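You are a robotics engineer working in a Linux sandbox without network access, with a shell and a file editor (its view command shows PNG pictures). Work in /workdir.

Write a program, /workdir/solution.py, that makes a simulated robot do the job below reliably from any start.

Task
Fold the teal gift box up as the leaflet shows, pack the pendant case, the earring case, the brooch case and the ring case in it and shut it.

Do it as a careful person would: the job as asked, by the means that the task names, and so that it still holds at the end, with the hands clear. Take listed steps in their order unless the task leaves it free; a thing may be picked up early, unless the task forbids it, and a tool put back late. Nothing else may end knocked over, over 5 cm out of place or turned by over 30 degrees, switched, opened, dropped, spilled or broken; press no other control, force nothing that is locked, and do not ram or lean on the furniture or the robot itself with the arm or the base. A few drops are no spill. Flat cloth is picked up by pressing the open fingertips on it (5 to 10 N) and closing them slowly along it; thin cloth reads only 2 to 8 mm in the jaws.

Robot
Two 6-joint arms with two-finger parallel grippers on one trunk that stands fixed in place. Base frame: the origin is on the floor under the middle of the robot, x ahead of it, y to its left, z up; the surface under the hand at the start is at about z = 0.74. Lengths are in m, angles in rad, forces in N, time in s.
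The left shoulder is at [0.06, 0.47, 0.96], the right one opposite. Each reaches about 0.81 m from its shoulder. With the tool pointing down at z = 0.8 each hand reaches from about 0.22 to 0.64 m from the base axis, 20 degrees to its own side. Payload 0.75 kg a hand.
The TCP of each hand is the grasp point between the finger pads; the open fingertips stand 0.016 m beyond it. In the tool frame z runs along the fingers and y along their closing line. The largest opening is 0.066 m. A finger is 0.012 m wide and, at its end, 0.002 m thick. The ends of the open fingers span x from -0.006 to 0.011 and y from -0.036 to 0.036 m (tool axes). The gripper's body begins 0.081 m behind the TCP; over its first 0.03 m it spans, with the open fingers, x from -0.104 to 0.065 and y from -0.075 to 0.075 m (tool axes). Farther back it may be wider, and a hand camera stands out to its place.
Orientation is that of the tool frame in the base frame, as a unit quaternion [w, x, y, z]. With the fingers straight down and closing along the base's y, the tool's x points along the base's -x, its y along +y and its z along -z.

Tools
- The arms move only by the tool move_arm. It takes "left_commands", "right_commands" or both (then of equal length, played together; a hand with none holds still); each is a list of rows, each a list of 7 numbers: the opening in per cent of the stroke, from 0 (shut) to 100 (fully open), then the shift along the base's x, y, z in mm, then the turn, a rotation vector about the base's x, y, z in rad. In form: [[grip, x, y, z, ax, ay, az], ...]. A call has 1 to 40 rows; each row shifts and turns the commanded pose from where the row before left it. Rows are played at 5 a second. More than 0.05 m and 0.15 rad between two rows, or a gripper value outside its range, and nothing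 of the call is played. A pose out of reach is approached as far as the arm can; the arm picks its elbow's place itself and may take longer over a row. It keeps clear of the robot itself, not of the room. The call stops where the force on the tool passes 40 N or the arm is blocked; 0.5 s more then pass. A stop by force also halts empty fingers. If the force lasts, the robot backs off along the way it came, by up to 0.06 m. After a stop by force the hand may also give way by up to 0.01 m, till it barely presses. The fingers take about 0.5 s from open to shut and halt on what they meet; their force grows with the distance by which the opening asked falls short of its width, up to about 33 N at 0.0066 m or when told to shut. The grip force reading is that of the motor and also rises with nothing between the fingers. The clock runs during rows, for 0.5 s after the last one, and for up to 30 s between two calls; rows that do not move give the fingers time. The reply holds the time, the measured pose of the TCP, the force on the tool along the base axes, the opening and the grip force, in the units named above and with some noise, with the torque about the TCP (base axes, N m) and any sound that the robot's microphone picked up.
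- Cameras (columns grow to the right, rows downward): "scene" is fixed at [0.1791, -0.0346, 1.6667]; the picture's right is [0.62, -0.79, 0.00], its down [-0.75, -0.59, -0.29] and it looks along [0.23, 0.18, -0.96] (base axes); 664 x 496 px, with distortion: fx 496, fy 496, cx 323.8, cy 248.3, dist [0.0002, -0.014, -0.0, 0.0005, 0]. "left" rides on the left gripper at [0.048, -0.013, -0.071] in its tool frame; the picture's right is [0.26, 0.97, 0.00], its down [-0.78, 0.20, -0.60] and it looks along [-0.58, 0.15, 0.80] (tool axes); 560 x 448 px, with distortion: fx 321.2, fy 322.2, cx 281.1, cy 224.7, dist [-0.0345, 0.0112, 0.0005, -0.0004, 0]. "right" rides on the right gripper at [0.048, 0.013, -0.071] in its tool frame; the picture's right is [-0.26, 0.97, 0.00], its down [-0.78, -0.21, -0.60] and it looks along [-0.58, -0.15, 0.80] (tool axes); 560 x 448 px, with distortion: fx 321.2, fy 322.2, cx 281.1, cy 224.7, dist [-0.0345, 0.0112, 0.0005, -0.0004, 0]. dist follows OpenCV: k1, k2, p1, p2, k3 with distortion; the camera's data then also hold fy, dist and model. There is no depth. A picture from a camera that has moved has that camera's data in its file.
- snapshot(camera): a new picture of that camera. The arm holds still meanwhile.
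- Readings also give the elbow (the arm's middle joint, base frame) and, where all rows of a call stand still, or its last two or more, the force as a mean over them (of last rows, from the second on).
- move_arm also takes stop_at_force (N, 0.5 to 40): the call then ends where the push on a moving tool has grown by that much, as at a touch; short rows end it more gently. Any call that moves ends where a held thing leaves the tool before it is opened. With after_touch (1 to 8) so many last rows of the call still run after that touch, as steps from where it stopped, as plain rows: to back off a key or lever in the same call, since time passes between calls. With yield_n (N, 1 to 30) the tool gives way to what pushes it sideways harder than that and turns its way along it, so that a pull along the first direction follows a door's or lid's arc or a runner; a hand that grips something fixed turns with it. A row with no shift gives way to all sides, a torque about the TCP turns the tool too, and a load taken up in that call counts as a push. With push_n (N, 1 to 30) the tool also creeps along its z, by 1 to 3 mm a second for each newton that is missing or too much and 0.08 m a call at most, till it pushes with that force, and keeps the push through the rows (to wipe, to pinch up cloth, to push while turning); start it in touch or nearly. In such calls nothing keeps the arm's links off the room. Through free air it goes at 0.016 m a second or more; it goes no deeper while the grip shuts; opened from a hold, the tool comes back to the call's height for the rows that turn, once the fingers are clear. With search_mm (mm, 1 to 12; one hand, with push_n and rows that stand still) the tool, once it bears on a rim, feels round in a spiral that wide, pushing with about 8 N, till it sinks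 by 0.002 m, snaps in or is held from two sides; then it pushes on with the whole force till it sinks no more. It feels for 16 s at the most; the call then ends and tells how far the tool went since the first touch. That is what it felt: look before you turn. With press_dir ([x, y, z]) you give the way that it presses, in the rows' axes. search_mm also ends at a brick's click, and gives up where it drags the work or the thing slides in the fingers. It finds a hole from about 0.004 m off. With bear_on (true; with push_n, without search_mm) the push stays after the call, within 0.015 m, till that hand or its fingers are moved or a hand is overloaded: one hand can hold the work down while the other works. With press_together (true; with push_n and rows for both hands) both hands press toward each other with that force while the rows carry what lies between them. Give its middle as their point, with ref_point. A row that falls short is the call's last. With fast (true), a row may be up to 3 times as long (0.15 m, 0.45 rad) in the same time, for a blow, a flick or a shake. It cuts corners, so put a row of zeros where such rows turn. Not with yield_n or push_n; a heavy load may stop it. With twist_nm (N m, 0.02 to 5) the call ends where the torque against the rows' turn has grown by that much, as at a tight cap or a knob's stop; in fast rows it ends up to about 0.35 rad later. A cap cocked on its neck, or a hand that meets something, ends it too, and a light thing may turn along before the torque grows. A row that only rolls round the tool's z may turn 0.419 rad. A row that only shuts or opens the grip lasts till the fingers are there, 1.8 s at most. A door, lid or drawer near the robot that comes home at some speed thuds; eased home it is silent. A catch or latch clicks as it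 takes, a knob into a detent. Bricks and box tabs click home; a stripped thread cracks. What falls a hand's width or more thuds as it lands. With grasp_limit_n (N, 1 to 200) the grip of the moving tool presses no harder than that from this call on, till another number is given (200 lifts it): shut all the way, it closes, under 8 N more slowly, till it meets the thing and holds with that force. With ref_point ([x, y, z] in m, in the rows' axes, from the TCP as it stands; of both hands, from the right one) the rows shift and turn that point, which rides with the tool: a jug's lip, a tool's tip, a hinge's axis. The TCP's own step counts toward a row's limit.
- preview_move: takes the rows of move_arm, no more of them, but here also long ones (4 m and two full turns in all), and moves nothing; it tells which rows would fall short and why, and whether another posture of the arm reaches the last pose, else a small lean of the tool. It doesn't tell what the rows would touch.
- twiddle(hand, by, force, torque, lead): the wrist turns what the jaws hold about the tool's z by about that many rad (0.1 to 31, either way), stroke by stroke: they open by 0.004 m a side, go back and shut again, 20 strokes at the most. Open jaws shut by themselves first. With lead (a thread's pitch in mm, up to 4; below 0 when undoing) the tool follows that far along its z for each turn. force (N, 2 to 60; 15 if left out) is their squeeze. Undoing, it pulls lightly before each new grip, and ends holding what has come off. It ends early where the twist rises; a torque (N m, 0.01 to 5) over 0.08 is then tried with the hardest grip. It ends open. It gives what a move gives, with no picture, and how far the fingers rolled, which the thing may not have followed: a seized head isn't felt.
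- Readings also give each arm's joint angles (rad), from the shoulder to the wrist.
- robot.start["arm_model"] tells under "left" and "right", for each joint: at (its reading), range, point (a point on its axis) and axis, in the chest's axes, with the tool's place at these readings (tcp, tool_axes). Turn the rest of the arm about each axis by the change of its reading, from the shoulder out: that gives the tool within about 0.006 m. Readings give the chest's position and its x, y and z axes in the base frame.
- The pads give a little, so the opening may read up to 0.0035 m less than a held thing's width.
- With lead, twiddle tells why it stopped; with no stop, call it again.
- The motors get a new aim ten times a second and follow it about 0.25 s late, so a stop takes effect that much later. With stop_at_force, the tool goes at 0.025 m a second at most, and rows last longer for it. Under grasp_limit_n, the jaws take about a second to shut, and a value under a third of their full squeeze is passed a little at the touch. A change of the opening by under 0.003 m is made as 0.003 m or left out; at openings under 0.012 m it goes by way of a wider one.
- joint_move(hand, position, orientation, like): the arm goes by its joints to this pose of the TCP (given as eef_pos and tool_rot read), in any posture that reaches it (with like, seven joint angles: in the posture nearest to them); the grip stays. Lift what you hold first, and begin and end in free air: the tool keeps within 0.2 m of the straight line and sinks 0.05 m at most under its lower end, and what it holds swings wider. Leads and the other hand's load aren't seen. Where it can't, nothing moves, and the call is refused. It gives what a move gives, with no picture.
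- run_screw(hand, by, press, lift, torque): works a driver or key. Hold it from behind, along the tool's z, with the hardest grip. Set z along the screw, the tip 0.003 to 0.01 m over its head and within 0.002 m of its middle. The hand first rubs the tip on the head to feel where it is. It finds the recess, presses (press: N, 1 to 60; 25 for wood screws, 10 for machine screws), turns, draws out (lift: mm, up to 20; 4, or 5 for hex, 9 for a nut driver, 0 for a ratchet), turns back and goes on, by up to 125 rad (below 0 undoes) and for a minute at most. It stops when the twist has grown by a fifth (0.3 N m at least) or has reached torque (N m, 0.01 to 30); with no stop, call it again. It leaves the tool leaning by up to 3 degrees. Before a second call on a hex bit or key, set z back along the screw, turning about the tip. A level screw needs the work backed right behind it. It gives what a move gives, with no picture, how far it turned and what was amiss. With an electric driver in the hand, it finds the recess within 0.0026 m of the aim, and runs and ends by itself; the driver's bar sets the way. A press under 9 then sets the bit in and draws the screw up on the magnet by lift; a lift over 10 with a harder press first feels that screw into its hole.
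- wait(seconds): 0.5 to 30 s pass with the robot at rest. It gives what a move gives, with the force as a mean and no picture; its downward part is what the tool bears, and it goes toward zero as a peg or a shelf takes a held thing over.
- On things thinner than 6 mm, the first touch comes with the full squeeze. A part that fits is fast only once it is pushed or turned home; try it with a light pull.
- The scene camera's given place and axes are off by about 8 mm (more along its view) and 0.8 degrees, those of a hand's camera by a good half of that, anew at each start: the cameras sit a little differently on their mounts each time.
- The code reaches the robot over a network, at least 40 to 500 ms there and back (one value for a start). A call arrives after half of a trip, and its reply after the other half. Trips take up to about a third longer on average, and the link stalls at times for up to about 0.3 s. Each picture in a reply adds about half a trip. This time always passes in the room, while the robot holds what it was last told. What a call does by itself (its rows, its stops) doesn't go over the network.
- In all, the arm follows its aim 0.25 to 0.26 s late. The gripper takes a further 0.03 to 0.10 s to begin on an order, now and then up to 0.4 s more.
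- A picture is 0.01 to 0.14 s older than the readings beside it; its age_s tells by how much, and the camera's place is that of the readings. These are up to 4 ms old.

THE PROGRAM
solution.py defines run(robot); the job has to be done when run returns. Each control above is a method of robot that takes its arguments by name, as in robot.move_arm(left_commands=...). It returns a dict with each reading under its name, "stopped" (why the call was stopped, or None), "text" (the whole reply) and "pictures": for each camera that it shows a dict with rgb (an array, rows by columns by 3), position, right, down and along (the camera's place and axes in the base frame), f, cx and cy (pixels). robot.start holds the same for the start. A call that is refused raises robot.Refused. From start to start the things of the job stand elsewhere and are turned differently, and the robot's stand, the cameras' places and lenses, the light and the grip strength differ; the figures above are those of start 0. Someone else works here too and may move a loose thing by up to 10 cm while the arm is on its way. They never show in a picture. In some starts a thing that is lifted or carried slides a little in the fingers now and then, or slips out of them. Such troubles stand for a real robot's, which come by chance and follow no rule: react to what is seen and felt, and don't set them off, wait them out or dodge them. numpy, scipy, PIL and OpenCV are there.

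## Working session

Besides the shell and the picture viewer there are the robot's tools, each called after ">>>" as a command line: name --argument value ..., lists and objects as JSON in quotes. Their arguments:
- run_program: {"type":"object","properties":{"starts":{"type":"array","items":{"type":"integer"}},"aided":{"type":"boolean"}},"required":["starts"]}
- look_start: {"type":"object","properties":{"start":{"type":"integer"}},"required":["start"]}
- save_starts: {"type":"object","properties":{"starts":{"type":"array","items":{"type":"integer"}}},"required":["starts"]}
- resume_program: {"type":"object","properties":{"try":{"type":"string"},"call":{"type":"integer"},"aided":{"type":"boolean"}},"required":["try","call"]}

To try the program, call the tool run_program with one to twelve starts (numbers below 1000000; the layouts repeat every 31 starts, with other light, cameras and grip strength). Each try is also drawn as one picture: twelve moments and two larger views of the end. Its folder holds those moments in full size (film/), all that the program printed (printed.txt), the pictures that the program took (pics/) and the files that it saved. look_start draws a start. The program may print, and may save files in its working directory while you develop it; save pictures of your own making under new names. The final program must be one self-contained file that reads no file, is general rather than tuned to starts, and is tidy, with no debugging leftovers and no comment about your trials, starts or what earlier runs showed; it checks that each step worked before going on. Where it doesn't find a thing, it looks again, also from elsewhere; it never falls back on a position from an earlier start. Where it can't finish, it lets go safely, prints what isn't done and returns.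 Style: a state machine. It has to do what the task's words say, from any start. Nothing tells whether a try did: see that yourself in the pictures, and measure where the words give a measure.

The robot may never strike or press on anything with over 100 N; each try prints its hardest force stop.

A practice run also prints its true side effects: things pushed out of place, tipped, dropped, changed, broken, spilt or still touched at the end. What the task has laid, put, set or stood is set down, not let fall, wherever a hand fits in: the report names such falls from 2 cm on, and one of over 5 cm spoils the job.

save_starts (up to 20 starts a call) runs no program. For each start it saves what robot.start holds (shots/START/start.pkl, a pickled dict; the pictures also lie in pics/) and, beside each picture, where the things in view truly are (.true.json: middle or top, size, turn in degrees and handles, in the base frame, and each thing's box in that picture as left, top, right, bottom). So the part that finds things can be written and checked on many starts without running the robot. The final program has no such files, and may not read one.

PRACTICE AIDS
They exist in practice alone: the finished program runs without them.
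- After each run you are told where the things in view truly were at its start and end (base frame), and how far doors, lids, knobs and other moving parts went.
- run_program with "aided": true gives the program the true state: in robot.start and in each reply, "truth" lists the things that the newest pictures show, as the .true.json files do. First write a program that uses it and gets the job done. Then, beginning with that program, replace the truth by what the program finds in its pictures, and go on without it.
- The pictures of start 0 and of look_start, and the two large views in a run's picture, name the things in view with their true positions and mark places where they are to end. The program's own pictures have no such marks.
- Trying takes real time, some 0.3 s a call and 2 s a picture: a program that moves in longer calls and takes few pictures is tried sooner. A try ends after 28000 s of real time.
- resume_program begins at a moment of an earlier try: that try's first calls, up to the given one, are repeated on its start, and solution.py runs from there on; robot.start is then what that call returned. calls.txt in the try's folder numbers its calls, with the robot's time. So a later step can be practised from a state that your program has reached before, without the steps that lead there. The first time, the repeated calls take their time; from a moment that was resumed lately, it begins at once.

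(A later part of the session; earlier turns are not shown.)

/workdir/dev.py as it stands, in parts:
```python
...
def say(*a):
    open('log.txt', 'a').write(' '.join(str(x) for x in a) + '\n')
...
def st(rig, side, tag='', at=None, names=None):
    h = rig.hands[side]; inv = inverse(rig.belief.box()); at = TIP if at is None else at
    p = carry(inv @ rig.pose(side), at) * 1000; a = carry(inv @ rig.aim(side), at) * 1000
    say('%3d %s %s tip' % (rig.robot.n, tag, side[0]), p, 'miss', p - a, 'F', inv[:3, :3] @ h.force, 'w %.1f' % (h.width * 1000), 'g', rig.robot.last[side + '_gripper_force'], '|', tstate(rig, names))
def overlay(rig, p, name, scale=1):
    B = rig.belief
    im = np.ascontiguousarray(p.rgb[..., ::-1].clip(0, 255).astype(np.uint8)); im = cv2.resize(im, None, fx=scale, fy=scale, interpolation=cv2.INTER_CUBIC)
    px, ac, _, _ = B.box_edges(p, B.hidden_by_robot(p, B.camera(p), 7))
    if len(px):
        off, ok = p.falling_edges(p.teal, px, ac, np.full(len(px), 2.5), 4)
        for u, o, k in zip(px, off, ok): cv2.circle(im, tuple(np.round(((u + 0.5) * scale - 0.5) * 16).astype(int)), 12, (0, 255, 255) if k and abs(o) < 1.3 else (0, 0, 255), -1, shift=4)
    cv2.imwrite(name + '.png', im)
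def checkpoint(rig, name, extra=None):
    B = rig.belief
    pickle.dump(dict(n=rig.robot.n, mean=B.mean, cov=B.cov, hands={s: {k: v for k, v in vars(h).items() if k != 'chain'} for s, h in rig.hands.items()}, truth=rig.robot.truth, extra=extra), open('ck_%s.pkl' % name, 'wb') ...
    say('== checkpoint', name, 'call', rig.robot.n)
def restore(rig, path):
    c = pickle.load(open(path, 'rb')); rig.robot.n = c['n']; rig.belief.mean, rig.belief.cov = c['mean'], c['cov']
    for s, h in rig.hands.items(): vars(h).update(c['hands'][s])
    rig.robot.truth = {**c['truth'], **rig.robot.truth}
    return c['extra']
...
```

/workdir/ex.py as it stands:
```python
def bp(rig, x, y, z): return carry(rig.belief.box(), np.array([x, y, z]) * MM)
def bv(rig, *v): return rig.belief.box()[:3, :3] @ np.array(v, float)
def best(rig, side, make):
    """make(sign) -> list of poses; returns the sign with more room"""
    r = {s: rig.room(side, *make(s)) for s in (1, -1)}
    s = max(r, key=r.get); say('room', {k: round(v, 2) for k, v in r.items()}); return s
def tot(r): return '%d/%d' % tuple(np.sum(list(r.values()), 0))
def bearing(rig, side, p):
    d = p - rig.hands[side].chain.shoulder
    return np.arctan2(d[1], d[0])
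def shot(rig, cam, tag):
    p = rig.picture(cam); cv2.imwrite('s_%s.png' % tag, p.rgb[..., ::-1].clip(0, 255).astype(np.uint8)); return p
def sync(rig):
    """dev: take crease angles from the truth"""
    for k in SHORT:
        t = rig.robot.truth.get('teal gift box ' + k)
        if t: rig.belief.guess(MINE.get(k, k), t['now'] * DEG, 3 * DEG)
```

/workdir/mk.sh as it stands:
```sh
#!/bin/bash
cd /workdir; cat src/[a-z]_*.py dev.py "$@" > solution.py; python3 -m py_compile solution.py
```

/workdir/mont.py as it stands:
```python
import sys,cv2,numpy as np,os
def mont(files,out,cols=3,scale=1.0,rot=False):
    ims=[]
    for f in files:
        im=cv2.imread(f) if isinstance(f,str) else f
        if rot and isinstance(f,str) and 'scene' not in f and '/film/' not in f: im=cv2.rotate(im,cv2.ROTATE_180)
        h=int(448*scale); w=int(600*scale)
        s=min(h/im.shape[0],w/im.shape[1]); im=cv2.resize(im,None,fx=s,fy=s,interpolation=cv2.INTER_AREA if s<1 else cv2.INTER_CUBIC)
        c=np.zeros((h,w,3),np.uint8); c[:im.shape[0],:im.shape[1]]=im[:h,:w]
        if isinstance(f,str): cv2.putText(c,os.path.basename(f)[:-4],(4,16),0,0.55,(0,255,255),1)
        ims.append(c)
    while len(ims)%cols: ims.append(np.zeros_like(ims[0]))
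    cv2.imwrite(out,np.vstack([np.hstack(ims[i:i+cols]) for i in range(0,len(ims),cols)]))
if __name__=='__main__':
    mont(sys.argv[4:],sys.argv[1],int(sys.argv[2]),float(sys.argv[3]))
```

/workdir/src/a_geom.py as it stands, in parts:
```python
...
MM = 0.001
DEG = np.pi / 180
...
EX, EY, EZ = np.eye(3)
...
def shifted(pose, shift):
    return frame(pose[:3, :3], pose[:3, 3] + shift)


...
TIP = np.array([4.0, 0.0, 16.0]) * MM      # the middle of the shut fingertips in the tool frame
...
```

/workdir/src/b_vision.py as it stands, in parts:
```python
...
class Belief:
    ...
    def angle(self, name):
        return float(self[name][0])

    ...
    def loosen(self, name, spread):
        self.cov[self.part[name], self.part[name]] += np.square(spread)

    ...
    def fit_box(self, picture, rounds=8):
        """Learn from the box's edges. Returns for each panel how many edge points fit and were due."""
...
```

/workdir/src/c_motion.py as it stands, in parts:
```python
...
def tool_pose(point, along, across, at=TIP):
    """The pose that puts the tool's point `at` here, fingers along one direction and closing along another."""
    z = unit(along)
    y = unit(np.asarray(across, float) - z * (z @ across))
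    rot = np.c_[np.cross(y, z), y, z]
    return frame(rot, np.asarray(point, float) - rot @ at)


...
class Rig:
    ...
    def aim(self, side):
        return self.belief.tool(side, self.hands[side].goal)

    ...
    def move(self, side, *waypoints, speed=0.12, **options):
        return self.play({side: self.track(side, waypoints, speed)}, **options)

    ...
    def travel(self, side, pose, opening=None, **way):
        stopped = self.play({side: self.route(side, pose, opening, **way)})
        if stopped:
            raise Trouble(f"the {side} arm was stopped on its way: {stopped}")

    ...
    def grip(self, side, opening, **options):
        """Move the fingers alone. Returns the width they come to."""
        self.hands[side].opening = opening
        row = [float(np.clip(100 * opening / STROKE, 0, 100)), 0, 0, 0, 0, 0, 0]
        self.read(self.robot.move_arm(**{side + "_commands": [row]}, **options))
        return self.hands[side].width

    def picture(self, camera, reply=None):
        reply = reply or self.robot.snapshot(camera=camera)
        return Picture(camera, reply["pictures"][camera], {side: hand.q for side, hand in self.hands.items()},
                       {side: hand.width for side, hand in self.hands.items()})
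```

View /workdir/v/m0.png

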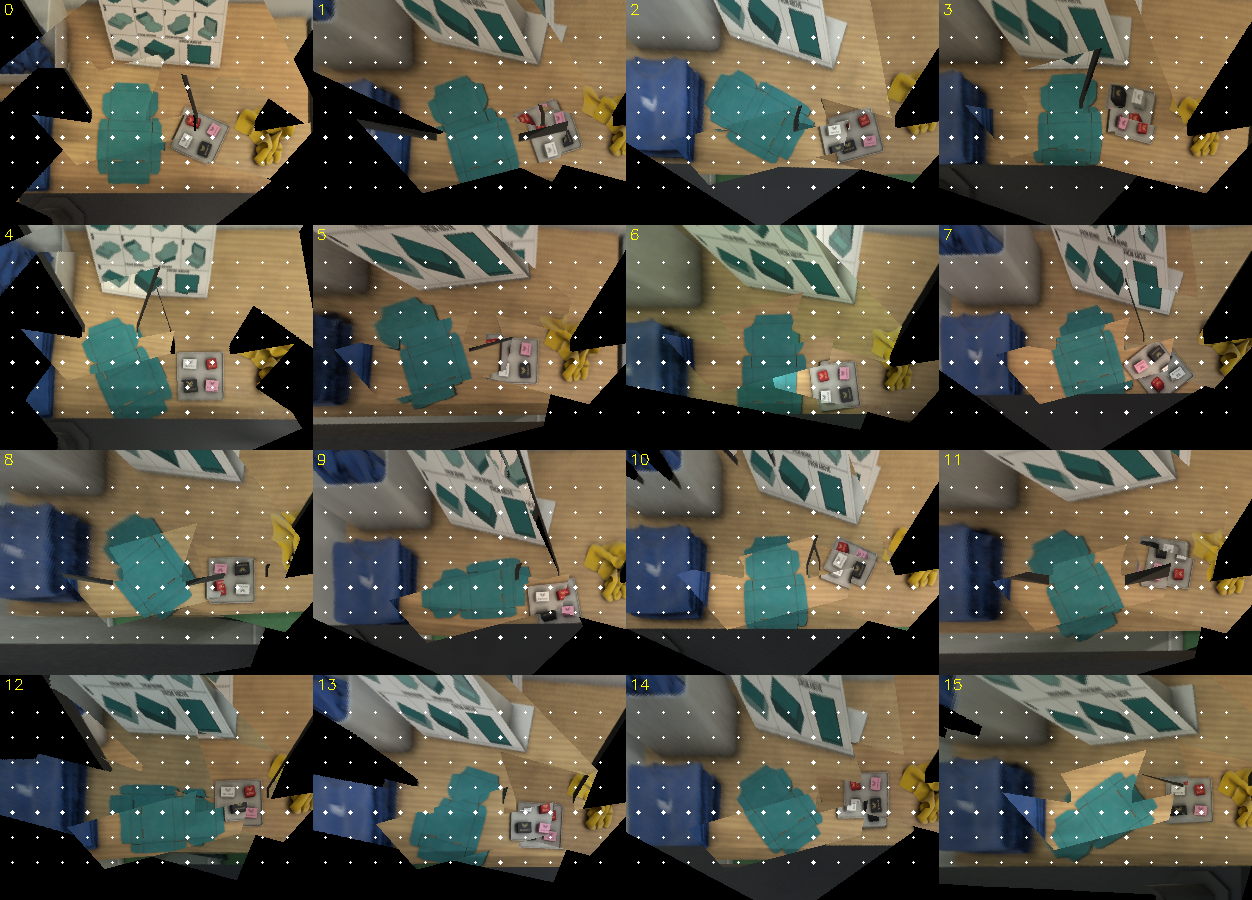

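View /workdir/v/m1.png

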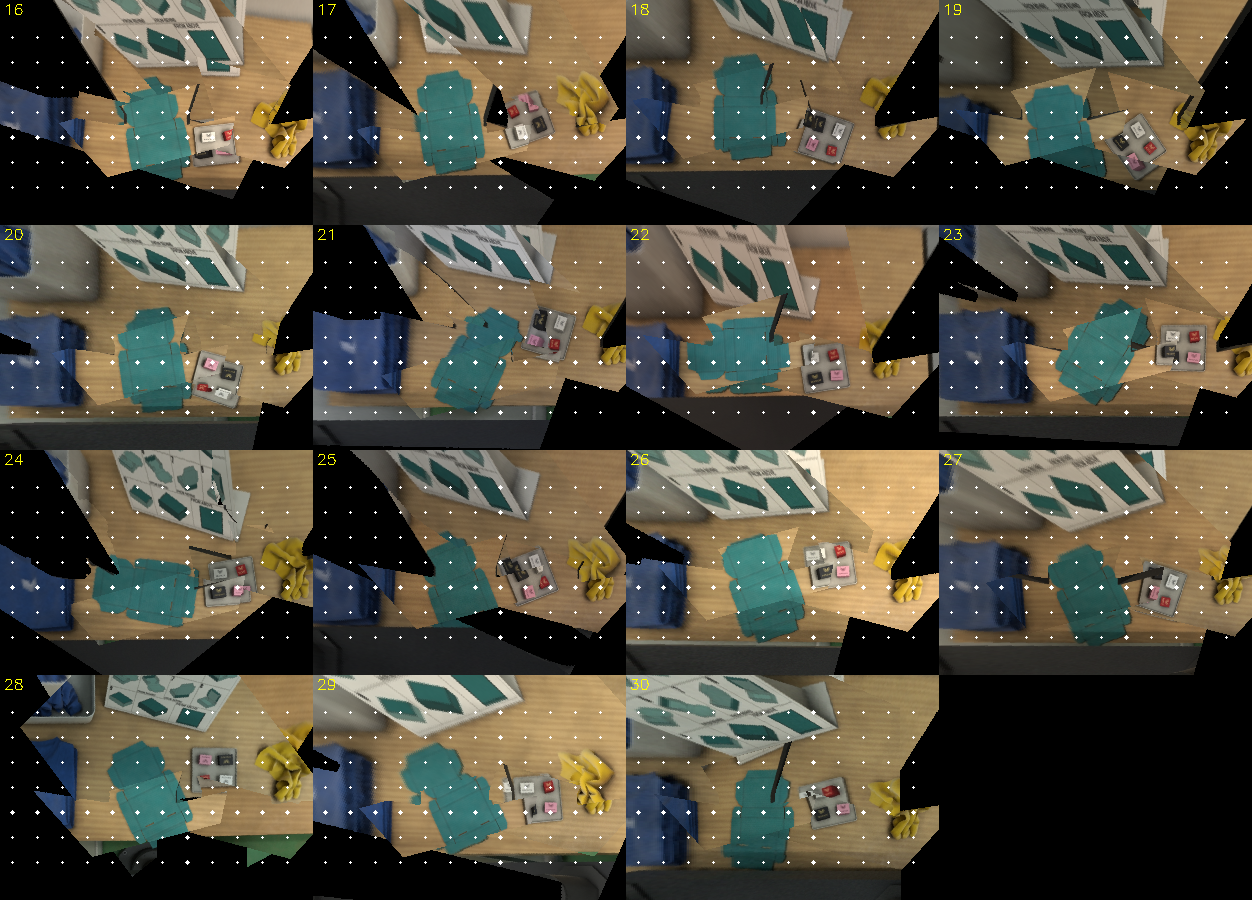

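```bash
cd /workdir && cat > e3.py <<'EOF'
def test(rig):
    restore(rig, '/workdir/runs/011_start0/ck_cal.pkl'); B = rig.belief; L = 'left'
    def pose(s, ax, tilt, op, z=3.0, y=0):
        out = bv(rig, -np.cos(tilt), 0, np.sin(tilt)); along = bv(rig, -np.sin(tilt), 0, -np.cos(tilt))
        return tool_pose(bp(rig, ax, y, z), along, s * out, at=TIP - s * op / 2 * EY)
    def refit():
        sync(rig); B.loosen('place', [0.006, 0.006, 0.03]); p = rig.picture(L); r = B.fit_box(p); overlay(rig, p, 'o%d' % rig.robot.n)
        say('   fit', tot(r), B['place'] * (1000, 1000, 1 / DEG), B['creases'] / DEG)
    s = 1
    t0 = -3 / 66
    rig.travel(L, pose(s, -64.5, t0, 0.066, 12), 0.066); st(rig, L, 'over')
    rig.move(L, pose(s, -64.5, t0, 0.066, -3), speed=0.03); st(rig, L, 'down')
    rig.grip(L, 0.0, grasp_limit_n=9); st(rig, L, 'pinch')
    w = rig.hands[L].width
    for t in (5, 20, 30, 38):
        rig.move(L, pose(s, -64.5 - (66 - w * 1000) / 2, t * DEG, w, -8), speed=0.04); st(rig, L, 'tilt %d' % t)
        if rig.hands[L].width < 0.01: break
    rig.grip(L, 0.066); st(rig, L, 'open')
    rig.move(L, shifted(rig.aim(L), 0.06 * EZ)); rig.move(L, pose(s, -64.5, 0, 0.066, 90)); st(rig, L, 'up'); refit()
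    th = B.angle('left side')
    checkpoint(rig, 'a')
    def wall(th, r, rel=0):
        a = th + rel
        return tool_pose(bp(rig, -86.4 - r * np.cos(th), 0, 1.5 + r * np.sin(th)), bv(rig, np.cos(a), 0, -np.sin(a)), s * bv(rig, -np.sin(a), 0, -np.cos(a)))
    rel = max(0, 50 * DEG - th)
    rig.move(L, (wall(th, 70, rel), 0.02), wall(th, 20, rel)); st(rig, L, 'around')
    rig.grip(L, 0.0, grasp_limit_n=200); st(rig, L, 'grip')
    for a in (60, 90, 110, 130):
        rig.move(L, *[wall(x, 20) for x in np.linspace(max(th, 50 * DEG), a * DEG, 4)], speed=0.06); st(rig, L, 'fold %d' % a); th = a * DEG
        rig.grip(L, 0.03); st(rig, L, '  loose'); rig.grip(L, 0.0)
    rig.grip(L, 0.03); rig.move(L, wall(th, 70)); st(rig, L, 'off'); rig.robot.wait(seconds=10); st(rig, L, 'later'); rig.move(L, pose(s, -64.5, 0, 0.066, 90)); refit()
    checkpoint(rig, 'b')
    th = B.angle('left side')
    rig.move(L, (wall(th, 70), 0.02), wall(th, 20)); rig.grip(L, 0.0); st(rig, L, 'grip')
    for a in (-15, -30, -45):
        rig.move(L, wall(th + a * DEG, 20), speed=0.06); st(rig, L, 'back %d' % a)
    rig.picture('scene')
EOF
./mk.sh ex.py e3.py
```

```text
(no output)
```

>>> resume_program --try "011_start0" --call 36 --aided true

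```text
start 0: the program ran to its end; ended at 141 s after 38 calls; force stops 2, the hardest at 60 N; side effects: set box left side is still touched; picture: runs/014_start0/film.png
truly, at the start (base frame, m): teal gift box middle [0.368, 0.236, 0.741], turned -91.0 degrees; pendant case middle [0.354, -0.055, 0.752], turned -20.0 degrees; teal gift box inside top [0.369, 0.236, 0.743], turned -91.0 degrees; earring case middle [0.428, -0.088, 0.752], turned -30.0 degrees; brooch case middle [0.386, 0.018, 0.752], turned -27.0 degrees; ring case middle [0.461, -0.015, 0.752], turned -16.0 degrees; teal gift box back wall middle [0.454, 0.235, 0.741], turned to -0.0 degrees (shut 90.0, open 0.0); teal gift box left side middle [0.369, 0.343, 0.741], turned to 0.0 degrees (shut 90.0, open 0.0); teal gift box front wall middle [0.281, 0.237, 0.741], turned to -0.0 degrees (shut 90.0, open 0.0); teal gift box right side middle [0.366, 0.13, 0.741], turned to 0.0 degrees (shut 90.0, open 0.0); teal gift box left back ear middle [0.455, 0.342, 0.741], turned to 0.0 degrees (shut 90.0, open 0.0); teal gift box wall top middle [0.257, 0.238, 0.741], turned to -0.0 degrees (shut 90.0, open 0.0); teal gift box right back ear middle [0.452, 0.129, 0.741], turned to 0.0 degrees (shut 90.0, open 0.0); order tray middle [0.406, -0.035, 0.744], turned -24.0 degrees; teal gift box left front ear middle [0.281, 0.344, 0.741], turned to -0.0 degrees (shut 90.0, open 0.0); teal gift box lid middle [0.536, 0.235, 0.741], turned to -0.0 degrees (shut 90.0, open 0.0)
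truly, at the end (base frame, m): teal gift box middle [0.392, 0.21, 0.78], turned -87.0 degrees; pendant case middle [0.354, -0.058, 0.752], turned -19.0 degrees; teal gift box inside top [0.393, 0.21, 0.782], turned -87.0 degrees; earring case middle [0.429, -0.091, 0.752], turned -29.0 degrees; brooch case middle [0.386, 0.015, 0.752], turned -26.0 degrees; ring case middle [0.461, -0.018, 0.752], turned -15.0 degrees; teal gift box left side middle [0.387, 0.315, 0.779], turned to 26.4 degrees (shut 90.0, open 0.0); teal gift box left back ear middle [0.473, 0.318, 0.774], turned to 0.1 degrees (shut 90.0, open 0.0); teal gift box left front ear middle [0.299, 0.311, 0.784], turned to 0.0 degrees (shut 90.0, open 0.0); teal gift box back wall middle [0.478, 0.213, 0.776], turned to -0.4 degrees (shut 90.0, open 0.0); teal gift box front wall middle [0.305, 0.207, 0.785], turned to 0.5 degrees (shut 90.0, open 0.0); teal gift box left lid wing middle [0.558, 0.313, 0.761], turned to 0.4 degrees (shut 90.0, open 0.0); teal gift box wall top middle [0.282, 0.206, 0.787], turned to -0.0 degrees (shut 90.0, open 0.0); teal gift box inner wall middle [0.259, 0.205, 0.788], turned to -0.0 degrees (shut 90.0, open 0.0); teal gift box lid middle [0.559, 0.216, 0.771], turned to -0.0 degrees (shut 90.0, open 0.0); polishing cloth middle [0.408, -0.297, 0.756], its own corners [[0.324, -0.263, 0.741], [0.304, -0.345, 0.742], [0.474, -0.295, 0.741], [0.445, -0.172, 0.741]], 32% lying open
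truly, parts that move: teal gift box back wall turns from 90 (shut) to 0 (open) degrees: -0 at the start, -0.4 to 0.4 on the way, -0.4 at the end; teal gift box left side turns from 90 (shut) to 0 (open) degrees: 0 at the start, 0 to 86 on the way, 26.4 at the end; teal gift box front wall turns from 90 (shut) to 0 (open) degrees: -0 at the start, -0 to 0.7 on the way, 0.5 at the end; teal gift box right side turns from 90 (shut) to 0 (open) degrees: 0 at the start, 0 to 1 on the way, 1 at the end; teal gift box left back ear turns from 90 (shut) to 0 (open) degrees: 0 at the start, 0 to 0.1 on the way, 0.1 at the end; teal gift box wall top turns from 90 (shut) to 0 (open) degrees: -0 at the start, -0 to -0 on the way, -0 at the end; teal gift box right back ear turns from 90 (shut) to 0 (open) degrees: 0 at the start, 0 to 0.4 on the way, 0.4 at the end; teal gift box left front ear turns from 90 (shut) to 0 (open) degrees: -0 at the start, -0 to -0 on the way, 0 at the end
```

```bash
cd /workdir && cat runs/014_start0/log.txt | cut -c1-190; python3 mont.py v/a.png 2 1 runs/014_start0/o*.png
```

```text
 37 over l tip [-97.8  -1.9  12.5] miss [-0.3 -1.9  2. ] F [1.3 1.9 2.2] w 66.0 g 0.3 | box 368 236 741 y-91 t0
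 38 down l tip [-98.   -2.1   1.5] miss [-0.5 -2.1  6. ] F [-4.4 -4.7 17.8] w 66.0 g 0.1 | box 368 236 741 y-91 t0
 39 pinch l tip [-101.    -1.8    1.3] miss [-3.6 -1.8  5.8] F [-7.7 -7.1 25.9] w 60.1 g 6.6 | box 368 240 741 y-91 t0
 40 tilt 5 l tip [-96.7   3.9   5.3] miss [ 0.7  3.9 10.7] F [ -6.2 -11.9  20.7] w 57.8 g 7.8 | box 372 237 741 y-92 t0 Ls 10
 41 tilt 20 l tip [-93.4   4.4  12.5] miss [ 2.3  4.4 10.2] F [ -5.2 -10.6  20.3] w 55.4 g 5.9 | box 372 236 741 y-92 t0 Ls 32
 42 tilt 30 l tip [-90.6   4.5  16.8] miss [2.8 4.5 9.8] F [-4.8 -6.7 15.4] w 52.5 g 5.6 | box 373 236 741 y-92 t0 Ls 47
 43 tilt 38 l tip [-87.9   3.9  15. ] miss [3.2 3.9 4.5] F [-3.3 -3.5  4.5] w 35.0 g 0.0 | box 372 236 741 y-92 t0 Ls 21
 44 open l tip [-92.6   7.3  23.8] miss [-1.5  7.3 13.3] F [-6.4 -4.4 18.3] w 63.4 g 0.1 | box 375 228 741 y-92 t0 Ls 21 fr 1
 46 up l tip [-98.3  -1.   91.8] miss [-0.8 -1.   1.8] F [ 2.5  5.4 -1.1] w 66.0 g 0.1 | box 375 226 741 y-91 t0 Ls 21 fr 1
   fit 120/121 [383.3 227.2 -91.1] [ 0.6  0.   0.   0.3 -0.4 -0.   0.1  0.   0.   0.  20.2  0.  -0.5 -0.5]
== checkpoint a call 47
 48 around l tip [-104.4   -0.5    8.8] miss [ 0.8 -0.5  0.4] F [-0.2  1.   1.6] w 21.5 g 0.2 | box 375 225 742 y-91 t0 Ls 21 fr 1
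 49 grip l tip [-103.1   -1.    10.7] miss [ 2.  -1.   2.3] F [-3.6 -1.2 14.5] w 5.6 g 33.1 | box 375 222 741 y-91 t0 Ls 32 fr 1
 50 fold 60 l tip [-96.3  -1.5  20.9] miss [ 0.1 -1.5  2.1] F [-1.  -0.  -3.2] w 2.0 g 33.1 | box 374 223 743 y-91 t1 Ls 57 Rs 1 fr 1
 51   loose l tip [-96.2  -1.2  20.6] miss [ 0.2 -1.2  1.8] F [-1.3 -0.1 -3.1] w 30.0 g 0.1 | box 375 217 743 y-91 t1 Ls 27 Rs 1? fr 1
 53 fold 90 l tip [-80.    5.2  31.7] miss [ 6.4  5.2 10.2] F [ 1.3 -6.4 13.7] w 2.0 g 32.6 | box 380 217 741 y-90 t0 Ls 86 Rs 1 fr 0 Lw 0
 54   loose l tip [-79.    5.3  31.7] miss [ 7.4  5.3 10.2] F [-1.2  0.5  0.6] w 30.0 g 0.1 | box 381 206 742 y-89 t0 Ls 44 Rs 1 fr 0 Lw 0
 56 fold 110 l tip [-79.2   3.4  22.4] miss [0.4 3.4 2.1] F [-3.4 -4.2  1.1] w 0.0 g 25.8 | box 381 206 742 y-89 t0 Ls 44 Rs 1 fr 0 Lw 0
 57   loose l tip [-79.3   3.3  22.5] miss [0.3 3.3 2.2] F [-0.4  0.9 -0.1] w 30.0 g 0.2 | box 380 210 741 y-90 t0 Ls 43 Rs 1 fr 0 Lw 0
 59 fold 130 l tip [-72.2   2.5  19.3] miss [1.4 2.5 2.5] F [-3.6 -3.7  2.6] w 0.0 g 25.9 | box 380 210 741 y-90 t0 Ls 43 Rs 1 fr 0 Lw 0
 60   loose l tip [-72.1   2.6  19.3] miss [1.5 2.6 2.5] F [-0.1 -0.6 -0.6] w 30.0 g 0.0 | box 380 210 741 y-90 t0 Ls 43 Rs 1 fr 0 Lw 0
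 63 off l tip [-41.6   1.7  56.6] miss [-0.2  1.7  1.4] F [-0.6 -1.  -2.9] w 30.0 g 0.1 | box 380 210 741 y-90 t0 Ls 43 Rs 1 fr 0 Lw 0
 64 later l tip [-41.6   1.7  56.6] miss [-0.2  1.7  1.4] F [-0.6 -1.  -2.9] w 30.0 g 0.0 | box 380 210 741 y-90 t0 Ls 43 Rs 1 fr 0 Lw 0?
   fit 77/84 [388.8 211.6 -89.8] [ 0.5  0.   0.   0.1  0.   0.   1.   0.   0.4  0.  43.6  0.  -0.9  0.6]
== checkpoint b call 66
 68 grip l tip [-100.7    0.9   19.3] miss [0.2 0.9 4. ] F [-0.3 -2.9  2.2] w 1.7 g 32.8 | box 381 207 743 y-90 t1 Ls 43 Rs 1? fr 0 Lw 0
 69 back -15 l tip [-105.1    2.8   22. ] miss [-1.1  2.8 11. ] F [ -1.1 -15.8  29.6] w 1.7 g 33.3 | box 384 207 751 y-89 t1 Ls 28 Rs 1? fr 0
   ! 70 move_arm stopped in row 2 (left hand): the force on the tool passed its limit at 60 N (the readings are from after the stop); the commanded pose is now the measured one ['stops so fa
   ! 71 joint_move  ['stops so far: 1, the hardest at 60 N']
 71 back -30 l tip [-105.7    4.    26.7] miss [ 0.2 -0.2 -0.3] F [ 0.7 -0.5 -0.5] w 1.7 g 33.4 | box 387 208 758 y-88 t2 Ls 27 Rs 1? fr 0
   ! 72 move_arm stopped in row 3 (left hand): the force on the tool passed its limit at 60 N (the readings are from after the stop); the commanded pose is now the measured one ['stops so fa
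   ! 73 joint_move  ['stops so far: 2, the hardest at 60 N']
 73 back -45 l tip [-108.4    7.2   39.1] miss [ 0.1 -0.5 -0.2] F [ 0.8  1.9 -0.1] w 1.7 g 33.1 | box 392 210 781 y-87 t6 Ls 26 Rs 1? fr 0
```

```bash
cd /workdir && cat > e3.py <<'EOF'
def test(rig):
    restore(rig, '/workdir/runs/014_start0/ck_a.pkl'); B = rig.belief; L = 'left'
    def pose(s, ax, tilt, op, z=3.0, y=0):
        out = bv(rig, -np.cos(tilt), 0, np.sin(tilt)); along = bv(rig, -np.sin(tilt), 0, -np.cos(tilt))
        return tool_pose(bp(rig, ax, y, z), along, s * out, at=TIP - s * op / 2 * EY)
    def refit():
        sync(rig); B.loosen('place', [0.006, 0.006, 0.03]); p = rig.picture(L); r = B.fit_box(p); overlay(rig, p, 'o%d' % rig.robot.n)
        say('   fit', tot(r), B['place'] * (1000, 1000, 1 / DEG), B['creases'] / DEG)
    s = 1; a = 24; ax = -86.4 + a
    rig.move(L, pose(s, ax, 0, 0.066, 30), pose(s, ax, -1 * DEG, 0.066, 10)); st(rig, L, 'over')
    rig.move(L, pose(s, ax, -1 * DEG, 0.066, -3), speed=0.03); st(rig, L, 'down')
    def key(th, h=12):
        C = np.array([a + 40.1 * np.cos(th) + 1.5 * np.sin(th), -1.5 + 40.1 * np.sin(th) - 1.5 * np.cos(th)]); d = np.linalg.norm(C)
        t = np.arctan2(C[1], C[0]) - np.arcsin(h / d); w = (np.sqrt(d * d - h * h) - 0.09 * h) * MM
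        return pose(s, ax, t, w, -6), w
    rig.move(L, *[key(x * DEG) for x in (22, 30, 38, 46)], speed=0.04); st(rig, L, '46')
    rig.move(L, *[key(x * DEG) for x in (54, 62, 70)], speed=0.04); st(rig, L, '70')
    for w in (36, 27, 18, 9):
        rig.move(L, (pose(s, ax, 28 * DEG, w * MM, -6), w * MM), speed=0.015); st(rig, L, 'w%d' % w)
    shot(rig, L, 'a')
    rig.move(L, (pose(s, ax, 28 * DEG, 0.04, -6), 0.04), speed=0.04); st(rig, L, 'open')
    rig.move(L, shifted(rig.aim(L), -0.07 * rig.aim(L)[:3, 2])); rig.move(L, (pose(s, -64.5, 0, 0.066, 90), 0.066)); st(rig, L, 'up'); refit()
    checkpoint(rig, 'b')
    ax = -86.4 + 44
    rig.move(L, pose(s, ax, 15 * DEG, 0.066, 45), pose(s, ax, 15 * DEG, 0.066, 10)); rig.move(L, pose(s, ax, 15 * DEG, 0.066, -3), speed=0.03); st(rig, L, 'down')
    for w in (45, 33, 24, 15, 9):
        rig.move(L, (pose(s, ax, 20 * DEG, w * MM, -5), w * MM), speed=0.02); st(rig, L, 'w%d' % w)
    shot(rig, L, 'b')
    rig.move(L, (pose(s, ax, 20 * DEG, 0.06, -5), 0.06), speed=0.04); st(rig, L, 'open')
    rig.move(L, shifted(rig.aim(L), -0.07 * rig.aim(L)[:3, 2])); rig.move(L, (pose(s, -64.5, 0, 0.066, 90), 0.066)); st(rig, L, 'up'); refit()
    checkpoint(rig, 'c')
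    # reverse: the outer finger stands on the table far out, the inner pushes the wall back; the floor is not held
    rig.picture('scene')
EOF
./mk.sh ex.py e3.py
```

```text
(no output)
```

>>> resume_program --try "014_start0" --call 47 --aided true

```text
start 0: the program ran to its end; ended at 124 s after 26 calls; force stops 0; side effects: none; picture: runs/015_start0/film.png
truly, at the start (base frame, m): teal gift box middle [0.368, 0.236, 0.741], turned -91.0 degrees; pendant case middle [0.354, -0.055, 0.752], turned -20.0 degrees; teal gift box inside top [0.369, 0.236, 0.743], turned -91.0 degrees; earring case middle [0.428, -0.088, 0.752], turned -30.0 degrees; brooch case middle [0.386, 0.018, 0.752], turned -27.0 degrees; ring case middle [0.461, -0.015, 0.752], turned -16.0 degrees; teal gift box back wall middle [0.454, 0.235, 0.741], turned to -0.0 degrees (shut 90.0, open 0.0); teal gift box left side middle [0.369, 0.343, 0.741], turned to 0.0 degrees (shut 90.0, open 0.0); teal gift box front wall middle [0.281, 0.237, 0.741], turned to -0.0 degrees (shut 90.0, open 0.0); teal gift box right side middle [0.366, 0.13, 0.741], turned to 0.0 degrees (shut 90.0, open 0.0); teal gift box left back ear middle [0.455, 0.342, 0.741], turned to 0.0 degrees (shut 90.0, open 0.0); teal gift box wall top middle [0.257, 0.238, 0.741], turned to -0.0 degrees (shut 90.0, open 0.0); teal gift box right back ear middle [0.452, 0.129, 0.741], turned to 0.0 degrees (shut 90.0, open 0.0); order tray middle [0.406, -0.035, 0.744], turned -24.0 degrees; teal gift box left front ear middle [0.281, 0.344, 0.741], turned to -0.0 degrees (shut 90.0, open 0.0); teal gift box lid middle [0.536, 0.235, 0.741], turned to -0.0 degrees (shut 90.0, open 0.0)
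truly, at the end (base frame, m): teal gift box middle [0.378, 0.18, 0.741], turned -91.0 degrees; pendant case middle [0.36, -0.09, 0.752], turned -13.0 degrees; teal gift box inside top [0.38, 0.18, 0.743], turned -91.0 degrees; earring case middle [0.439, -0.114, 0.752], turned -22.0 degrees; brooch case middle [0.383, -0.014, 0.752], turned -20.0 degrees; ring case middle [0.462, -0.038, 0.752], turned -8.0 degrees; teal gift box left side middle [0.381, 0.283, 0.754], turned to 38.0 degrees (shut 90.0, open 0.0); teal gift box left back ear middle [0.467, 0.28, 0.754], turned to 0.0 degrees (shut 90.0, open 0.0); teal gift box left front ear middle [0.293, 0.285, 0.754], turned to -0.1 degrees (shut 90.0, open 0.0); teal gift box back wall middle [0.465, 0.178, 0.741], turned to 0.0 degrees (shut 90.0, open 0.0); teal gift box front wall middle [0.291, 0.182, 0.742], turned to 0.3 degrees (shut 90.0, open 0.0); teal gift box wall top middle [0.268, 0.183, 0.742], turned to 0.1 degrees (shut 90.0, open 0.0); teal gift box left lid wing middle [0.551, 0.273, 0.742], turned to 0.4 degrees (shut 90.0, open 0.0); teal gift box inner wall middle [0.245, 0.183, 0.742], turned to 0.1 degrees (shut 90.0, open 0.0); polishing cloth middle [0.408, -0.297, 0.756], its own corners [[0.324, -0.263, 0.741], [0.304, -0.345, 0.742], [0.474, -0.295, 0.741], [0.445, -0.172, 0.741]], 32% lying open; teal gift box lid middle [0.546, 0.176, 0.742], turned to -0.0 degrees (shut 90.0, open 0.0)
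truly, parts that move: teal gift box back wall turns from 90 (shut) to 0 (open) degrees: -0 at the start, -0.4 to 0.4 on the way, 0 at the end; teal gift box left side turns from 90 (shut) to 0 (open) degrees: 0 at the start, 0 to 70.1 on the way, 38 at the end; teal gift box front wall turns from 90 (shut) to 0 (open) degrees: -0 at the start, -0 to 0.7 on the way, 0.3 at the end; teal gift box right side turns from 90 (shut) to 0 (open) degrees: 0 at the start, 0 to 0.3 on the way, 0.3 at the end; teal gift box left back ear turns from 90 (shut) to 0 (open) degrees: 0 at the start, 0 to 0.1 on the way, 0 at the end; teal gift box wall top turns from 90 (shut) to 0 (open) degrees: -0 at the start, -0 to 0.1 on the way, 0.1 at the end; teal gift box right back ear turns from 90 (shut) to 0 (open) degrees: 0 at the start, 0 to 0 on the way, 0 at the end; teal gift box left front ear turns from 90 (shut) to 0 (open) degrees: -0 at the start, -0.1 to -0 on the way, -0.1 at the end
```

```bash
cd /workdir && cat runs/015_start0/log.txt | cut -c1-190; python3 mont.py v/a.png 2 1 runs/015_start0/s_*.png runs/015_start0/o*.png
```

```text
 48 over l tip [-93.1  -0.2  11.9] miss [ 2.3 -0.2  2.5] F [0.7 2.9 2.8] w 66.0 g 0.1 | box 375 226 741 y-91 t0 Ls 21 fr 1
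 49 down l tip [-93.8   0.5   2. ] miss [1.6 0.5 5.6] F [-1.7 -2.9 16.1] w 65.7 g 0.1 | box 375 225 741 y-91 t0 Ls 21 fr 1
 50 46 l tip [-87.6   3.8  10.3] miss [2.3 3.8 9.1] F [-4.3 -9.3 16.7] w 57.4 g 3.0 | box 378 225 741 y-92 t0 Ls 46 fr 1
 51 70 l tip [-82.5   4.   15.5] miss [1.9 4.  9.2] F [-4.  -7.4 17.2] w 49.8 g 0.1 | box 378 225 741 y-92 t0 Ls 70 fr 1
 52 w36 l tip [-82.4   4.3  15.5] miss [-4.1  4.3 13. ] F [-10.3  -7.9  22.6] w 48.5 g 6.9 | box 378 224 741 y-92 t0 Ls 70 fr 1
 53 w27 l tip [-80.5   5.8  15.4] miss [-6.2  5.8 15.1] F [-12.9  -8.5  25.6] w 48.8 g 7.0 | box 379 221 741 y-92 t0 Ls 69 fr 1
 54 w18 l tip [-75.9   8.2  15.4] miss [-5.6  8.2 17.2] F [-13.2  -8.6  27.8] w 48.5 g 5.8 | box 382 217 741 y-92 t0 Ls 69 fr 1
 55 w9 l tip [-73.3   9.9  15.2] miss [-6.9  9.9 19.1] F [-14.6  -9.9  31. ] w 48.5 g 5.6 | box 383 214 741 y-92 t0 Ls 69 fr 1
 57 open l tip [-78.6   5.7  13.7] miss [ 1.4  5.7 10.3] F [2.3 1.9 0. ] w 39.9 g 0.6 | box 381 207 742 y-91 t0 Ls 52
 59 up l tip [-96.9  -1.1  92.7] miss [ 0.6 -1.1  2.7] F [ 2.   4.1 -1.3] w 66.0 g 0.1 | box 375 188 742 y-92 t0 Ls 38
   fit 22/119 [383.1 217.2 -92. ] [ 0.1  0.1  0.1  0.3  0.3 -0.   0.2  0.   0.   0.  37.8 -0.1  0.   0.4]
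== checkpoint b call 60
 62 down l tip [-75.3   0.2  11.7] miss [-1.   0.2  6.2] F [-1.1 -3.4 13.9] w 65.3 g 0.0 | box 375 188 741 y-92 t0 Ls 38
 63 w45 l tip [-66.1   5.   12.3] miss [-2.5  5.   9.6] F [-8.8 -9.5 18.1] w 49.2 g 5.9 | box 379 186 741 y-92 t0 Ls 41
 64 w33 l tip [-63.7   6.3  11.9] miss [-5.8  6.3 11.3] F [-11.5  -6.6  20.6] w 49.2 g 6.3 | box 380 184 741 y-92 t0 Ls 41
 65 w24 l tip [-59.    7.9  12. ] miss [-5.3  7.9 12.9] F [-12.3  -6.   21.6] w 49.2 g 6.3 | box 382 179 741 y-92 t0 Ls 41
 66 w15 l tip [-55.    9.2  12.2] miss [-5.5  9.2 14.6] F [-12.5  -6.2  21.9] w 49.2 g 5.4 | box 383 175 741 y-92 t0 Ls 41
 67 w9 l tip [-52.6  10.   12. ] miss [-6.  10.  15.5] F [-13.   -6.1  23.9] w 49.2 g 6.1 | box 384 173 741 y-92 t0 Ls 41
 69 open l tip [-67.5   2.7  13.6] miss [3.1 2.7 8.4] F [4.1 4.8 1.3] w 60.1 g 0.1 | box 379 180 741 y-92 t0 Ls 38
 71 up l tip [-95.7  -1.1  91.1] miss [ 1.8 -1.1  1.1] F [ 3.3  5.1 -2. ] w 66.0 g 0.1 | box 378 180 741 y-91 t0 Ls 38
   fit 22/116 [ 366.   225.  -100.4] [ 0.3  0.1  0.1  0.7  2.5  0.   0.3  0.   0.   0.  38.  -0.1  0.  -4.3]
== checkpoint c call 72
```

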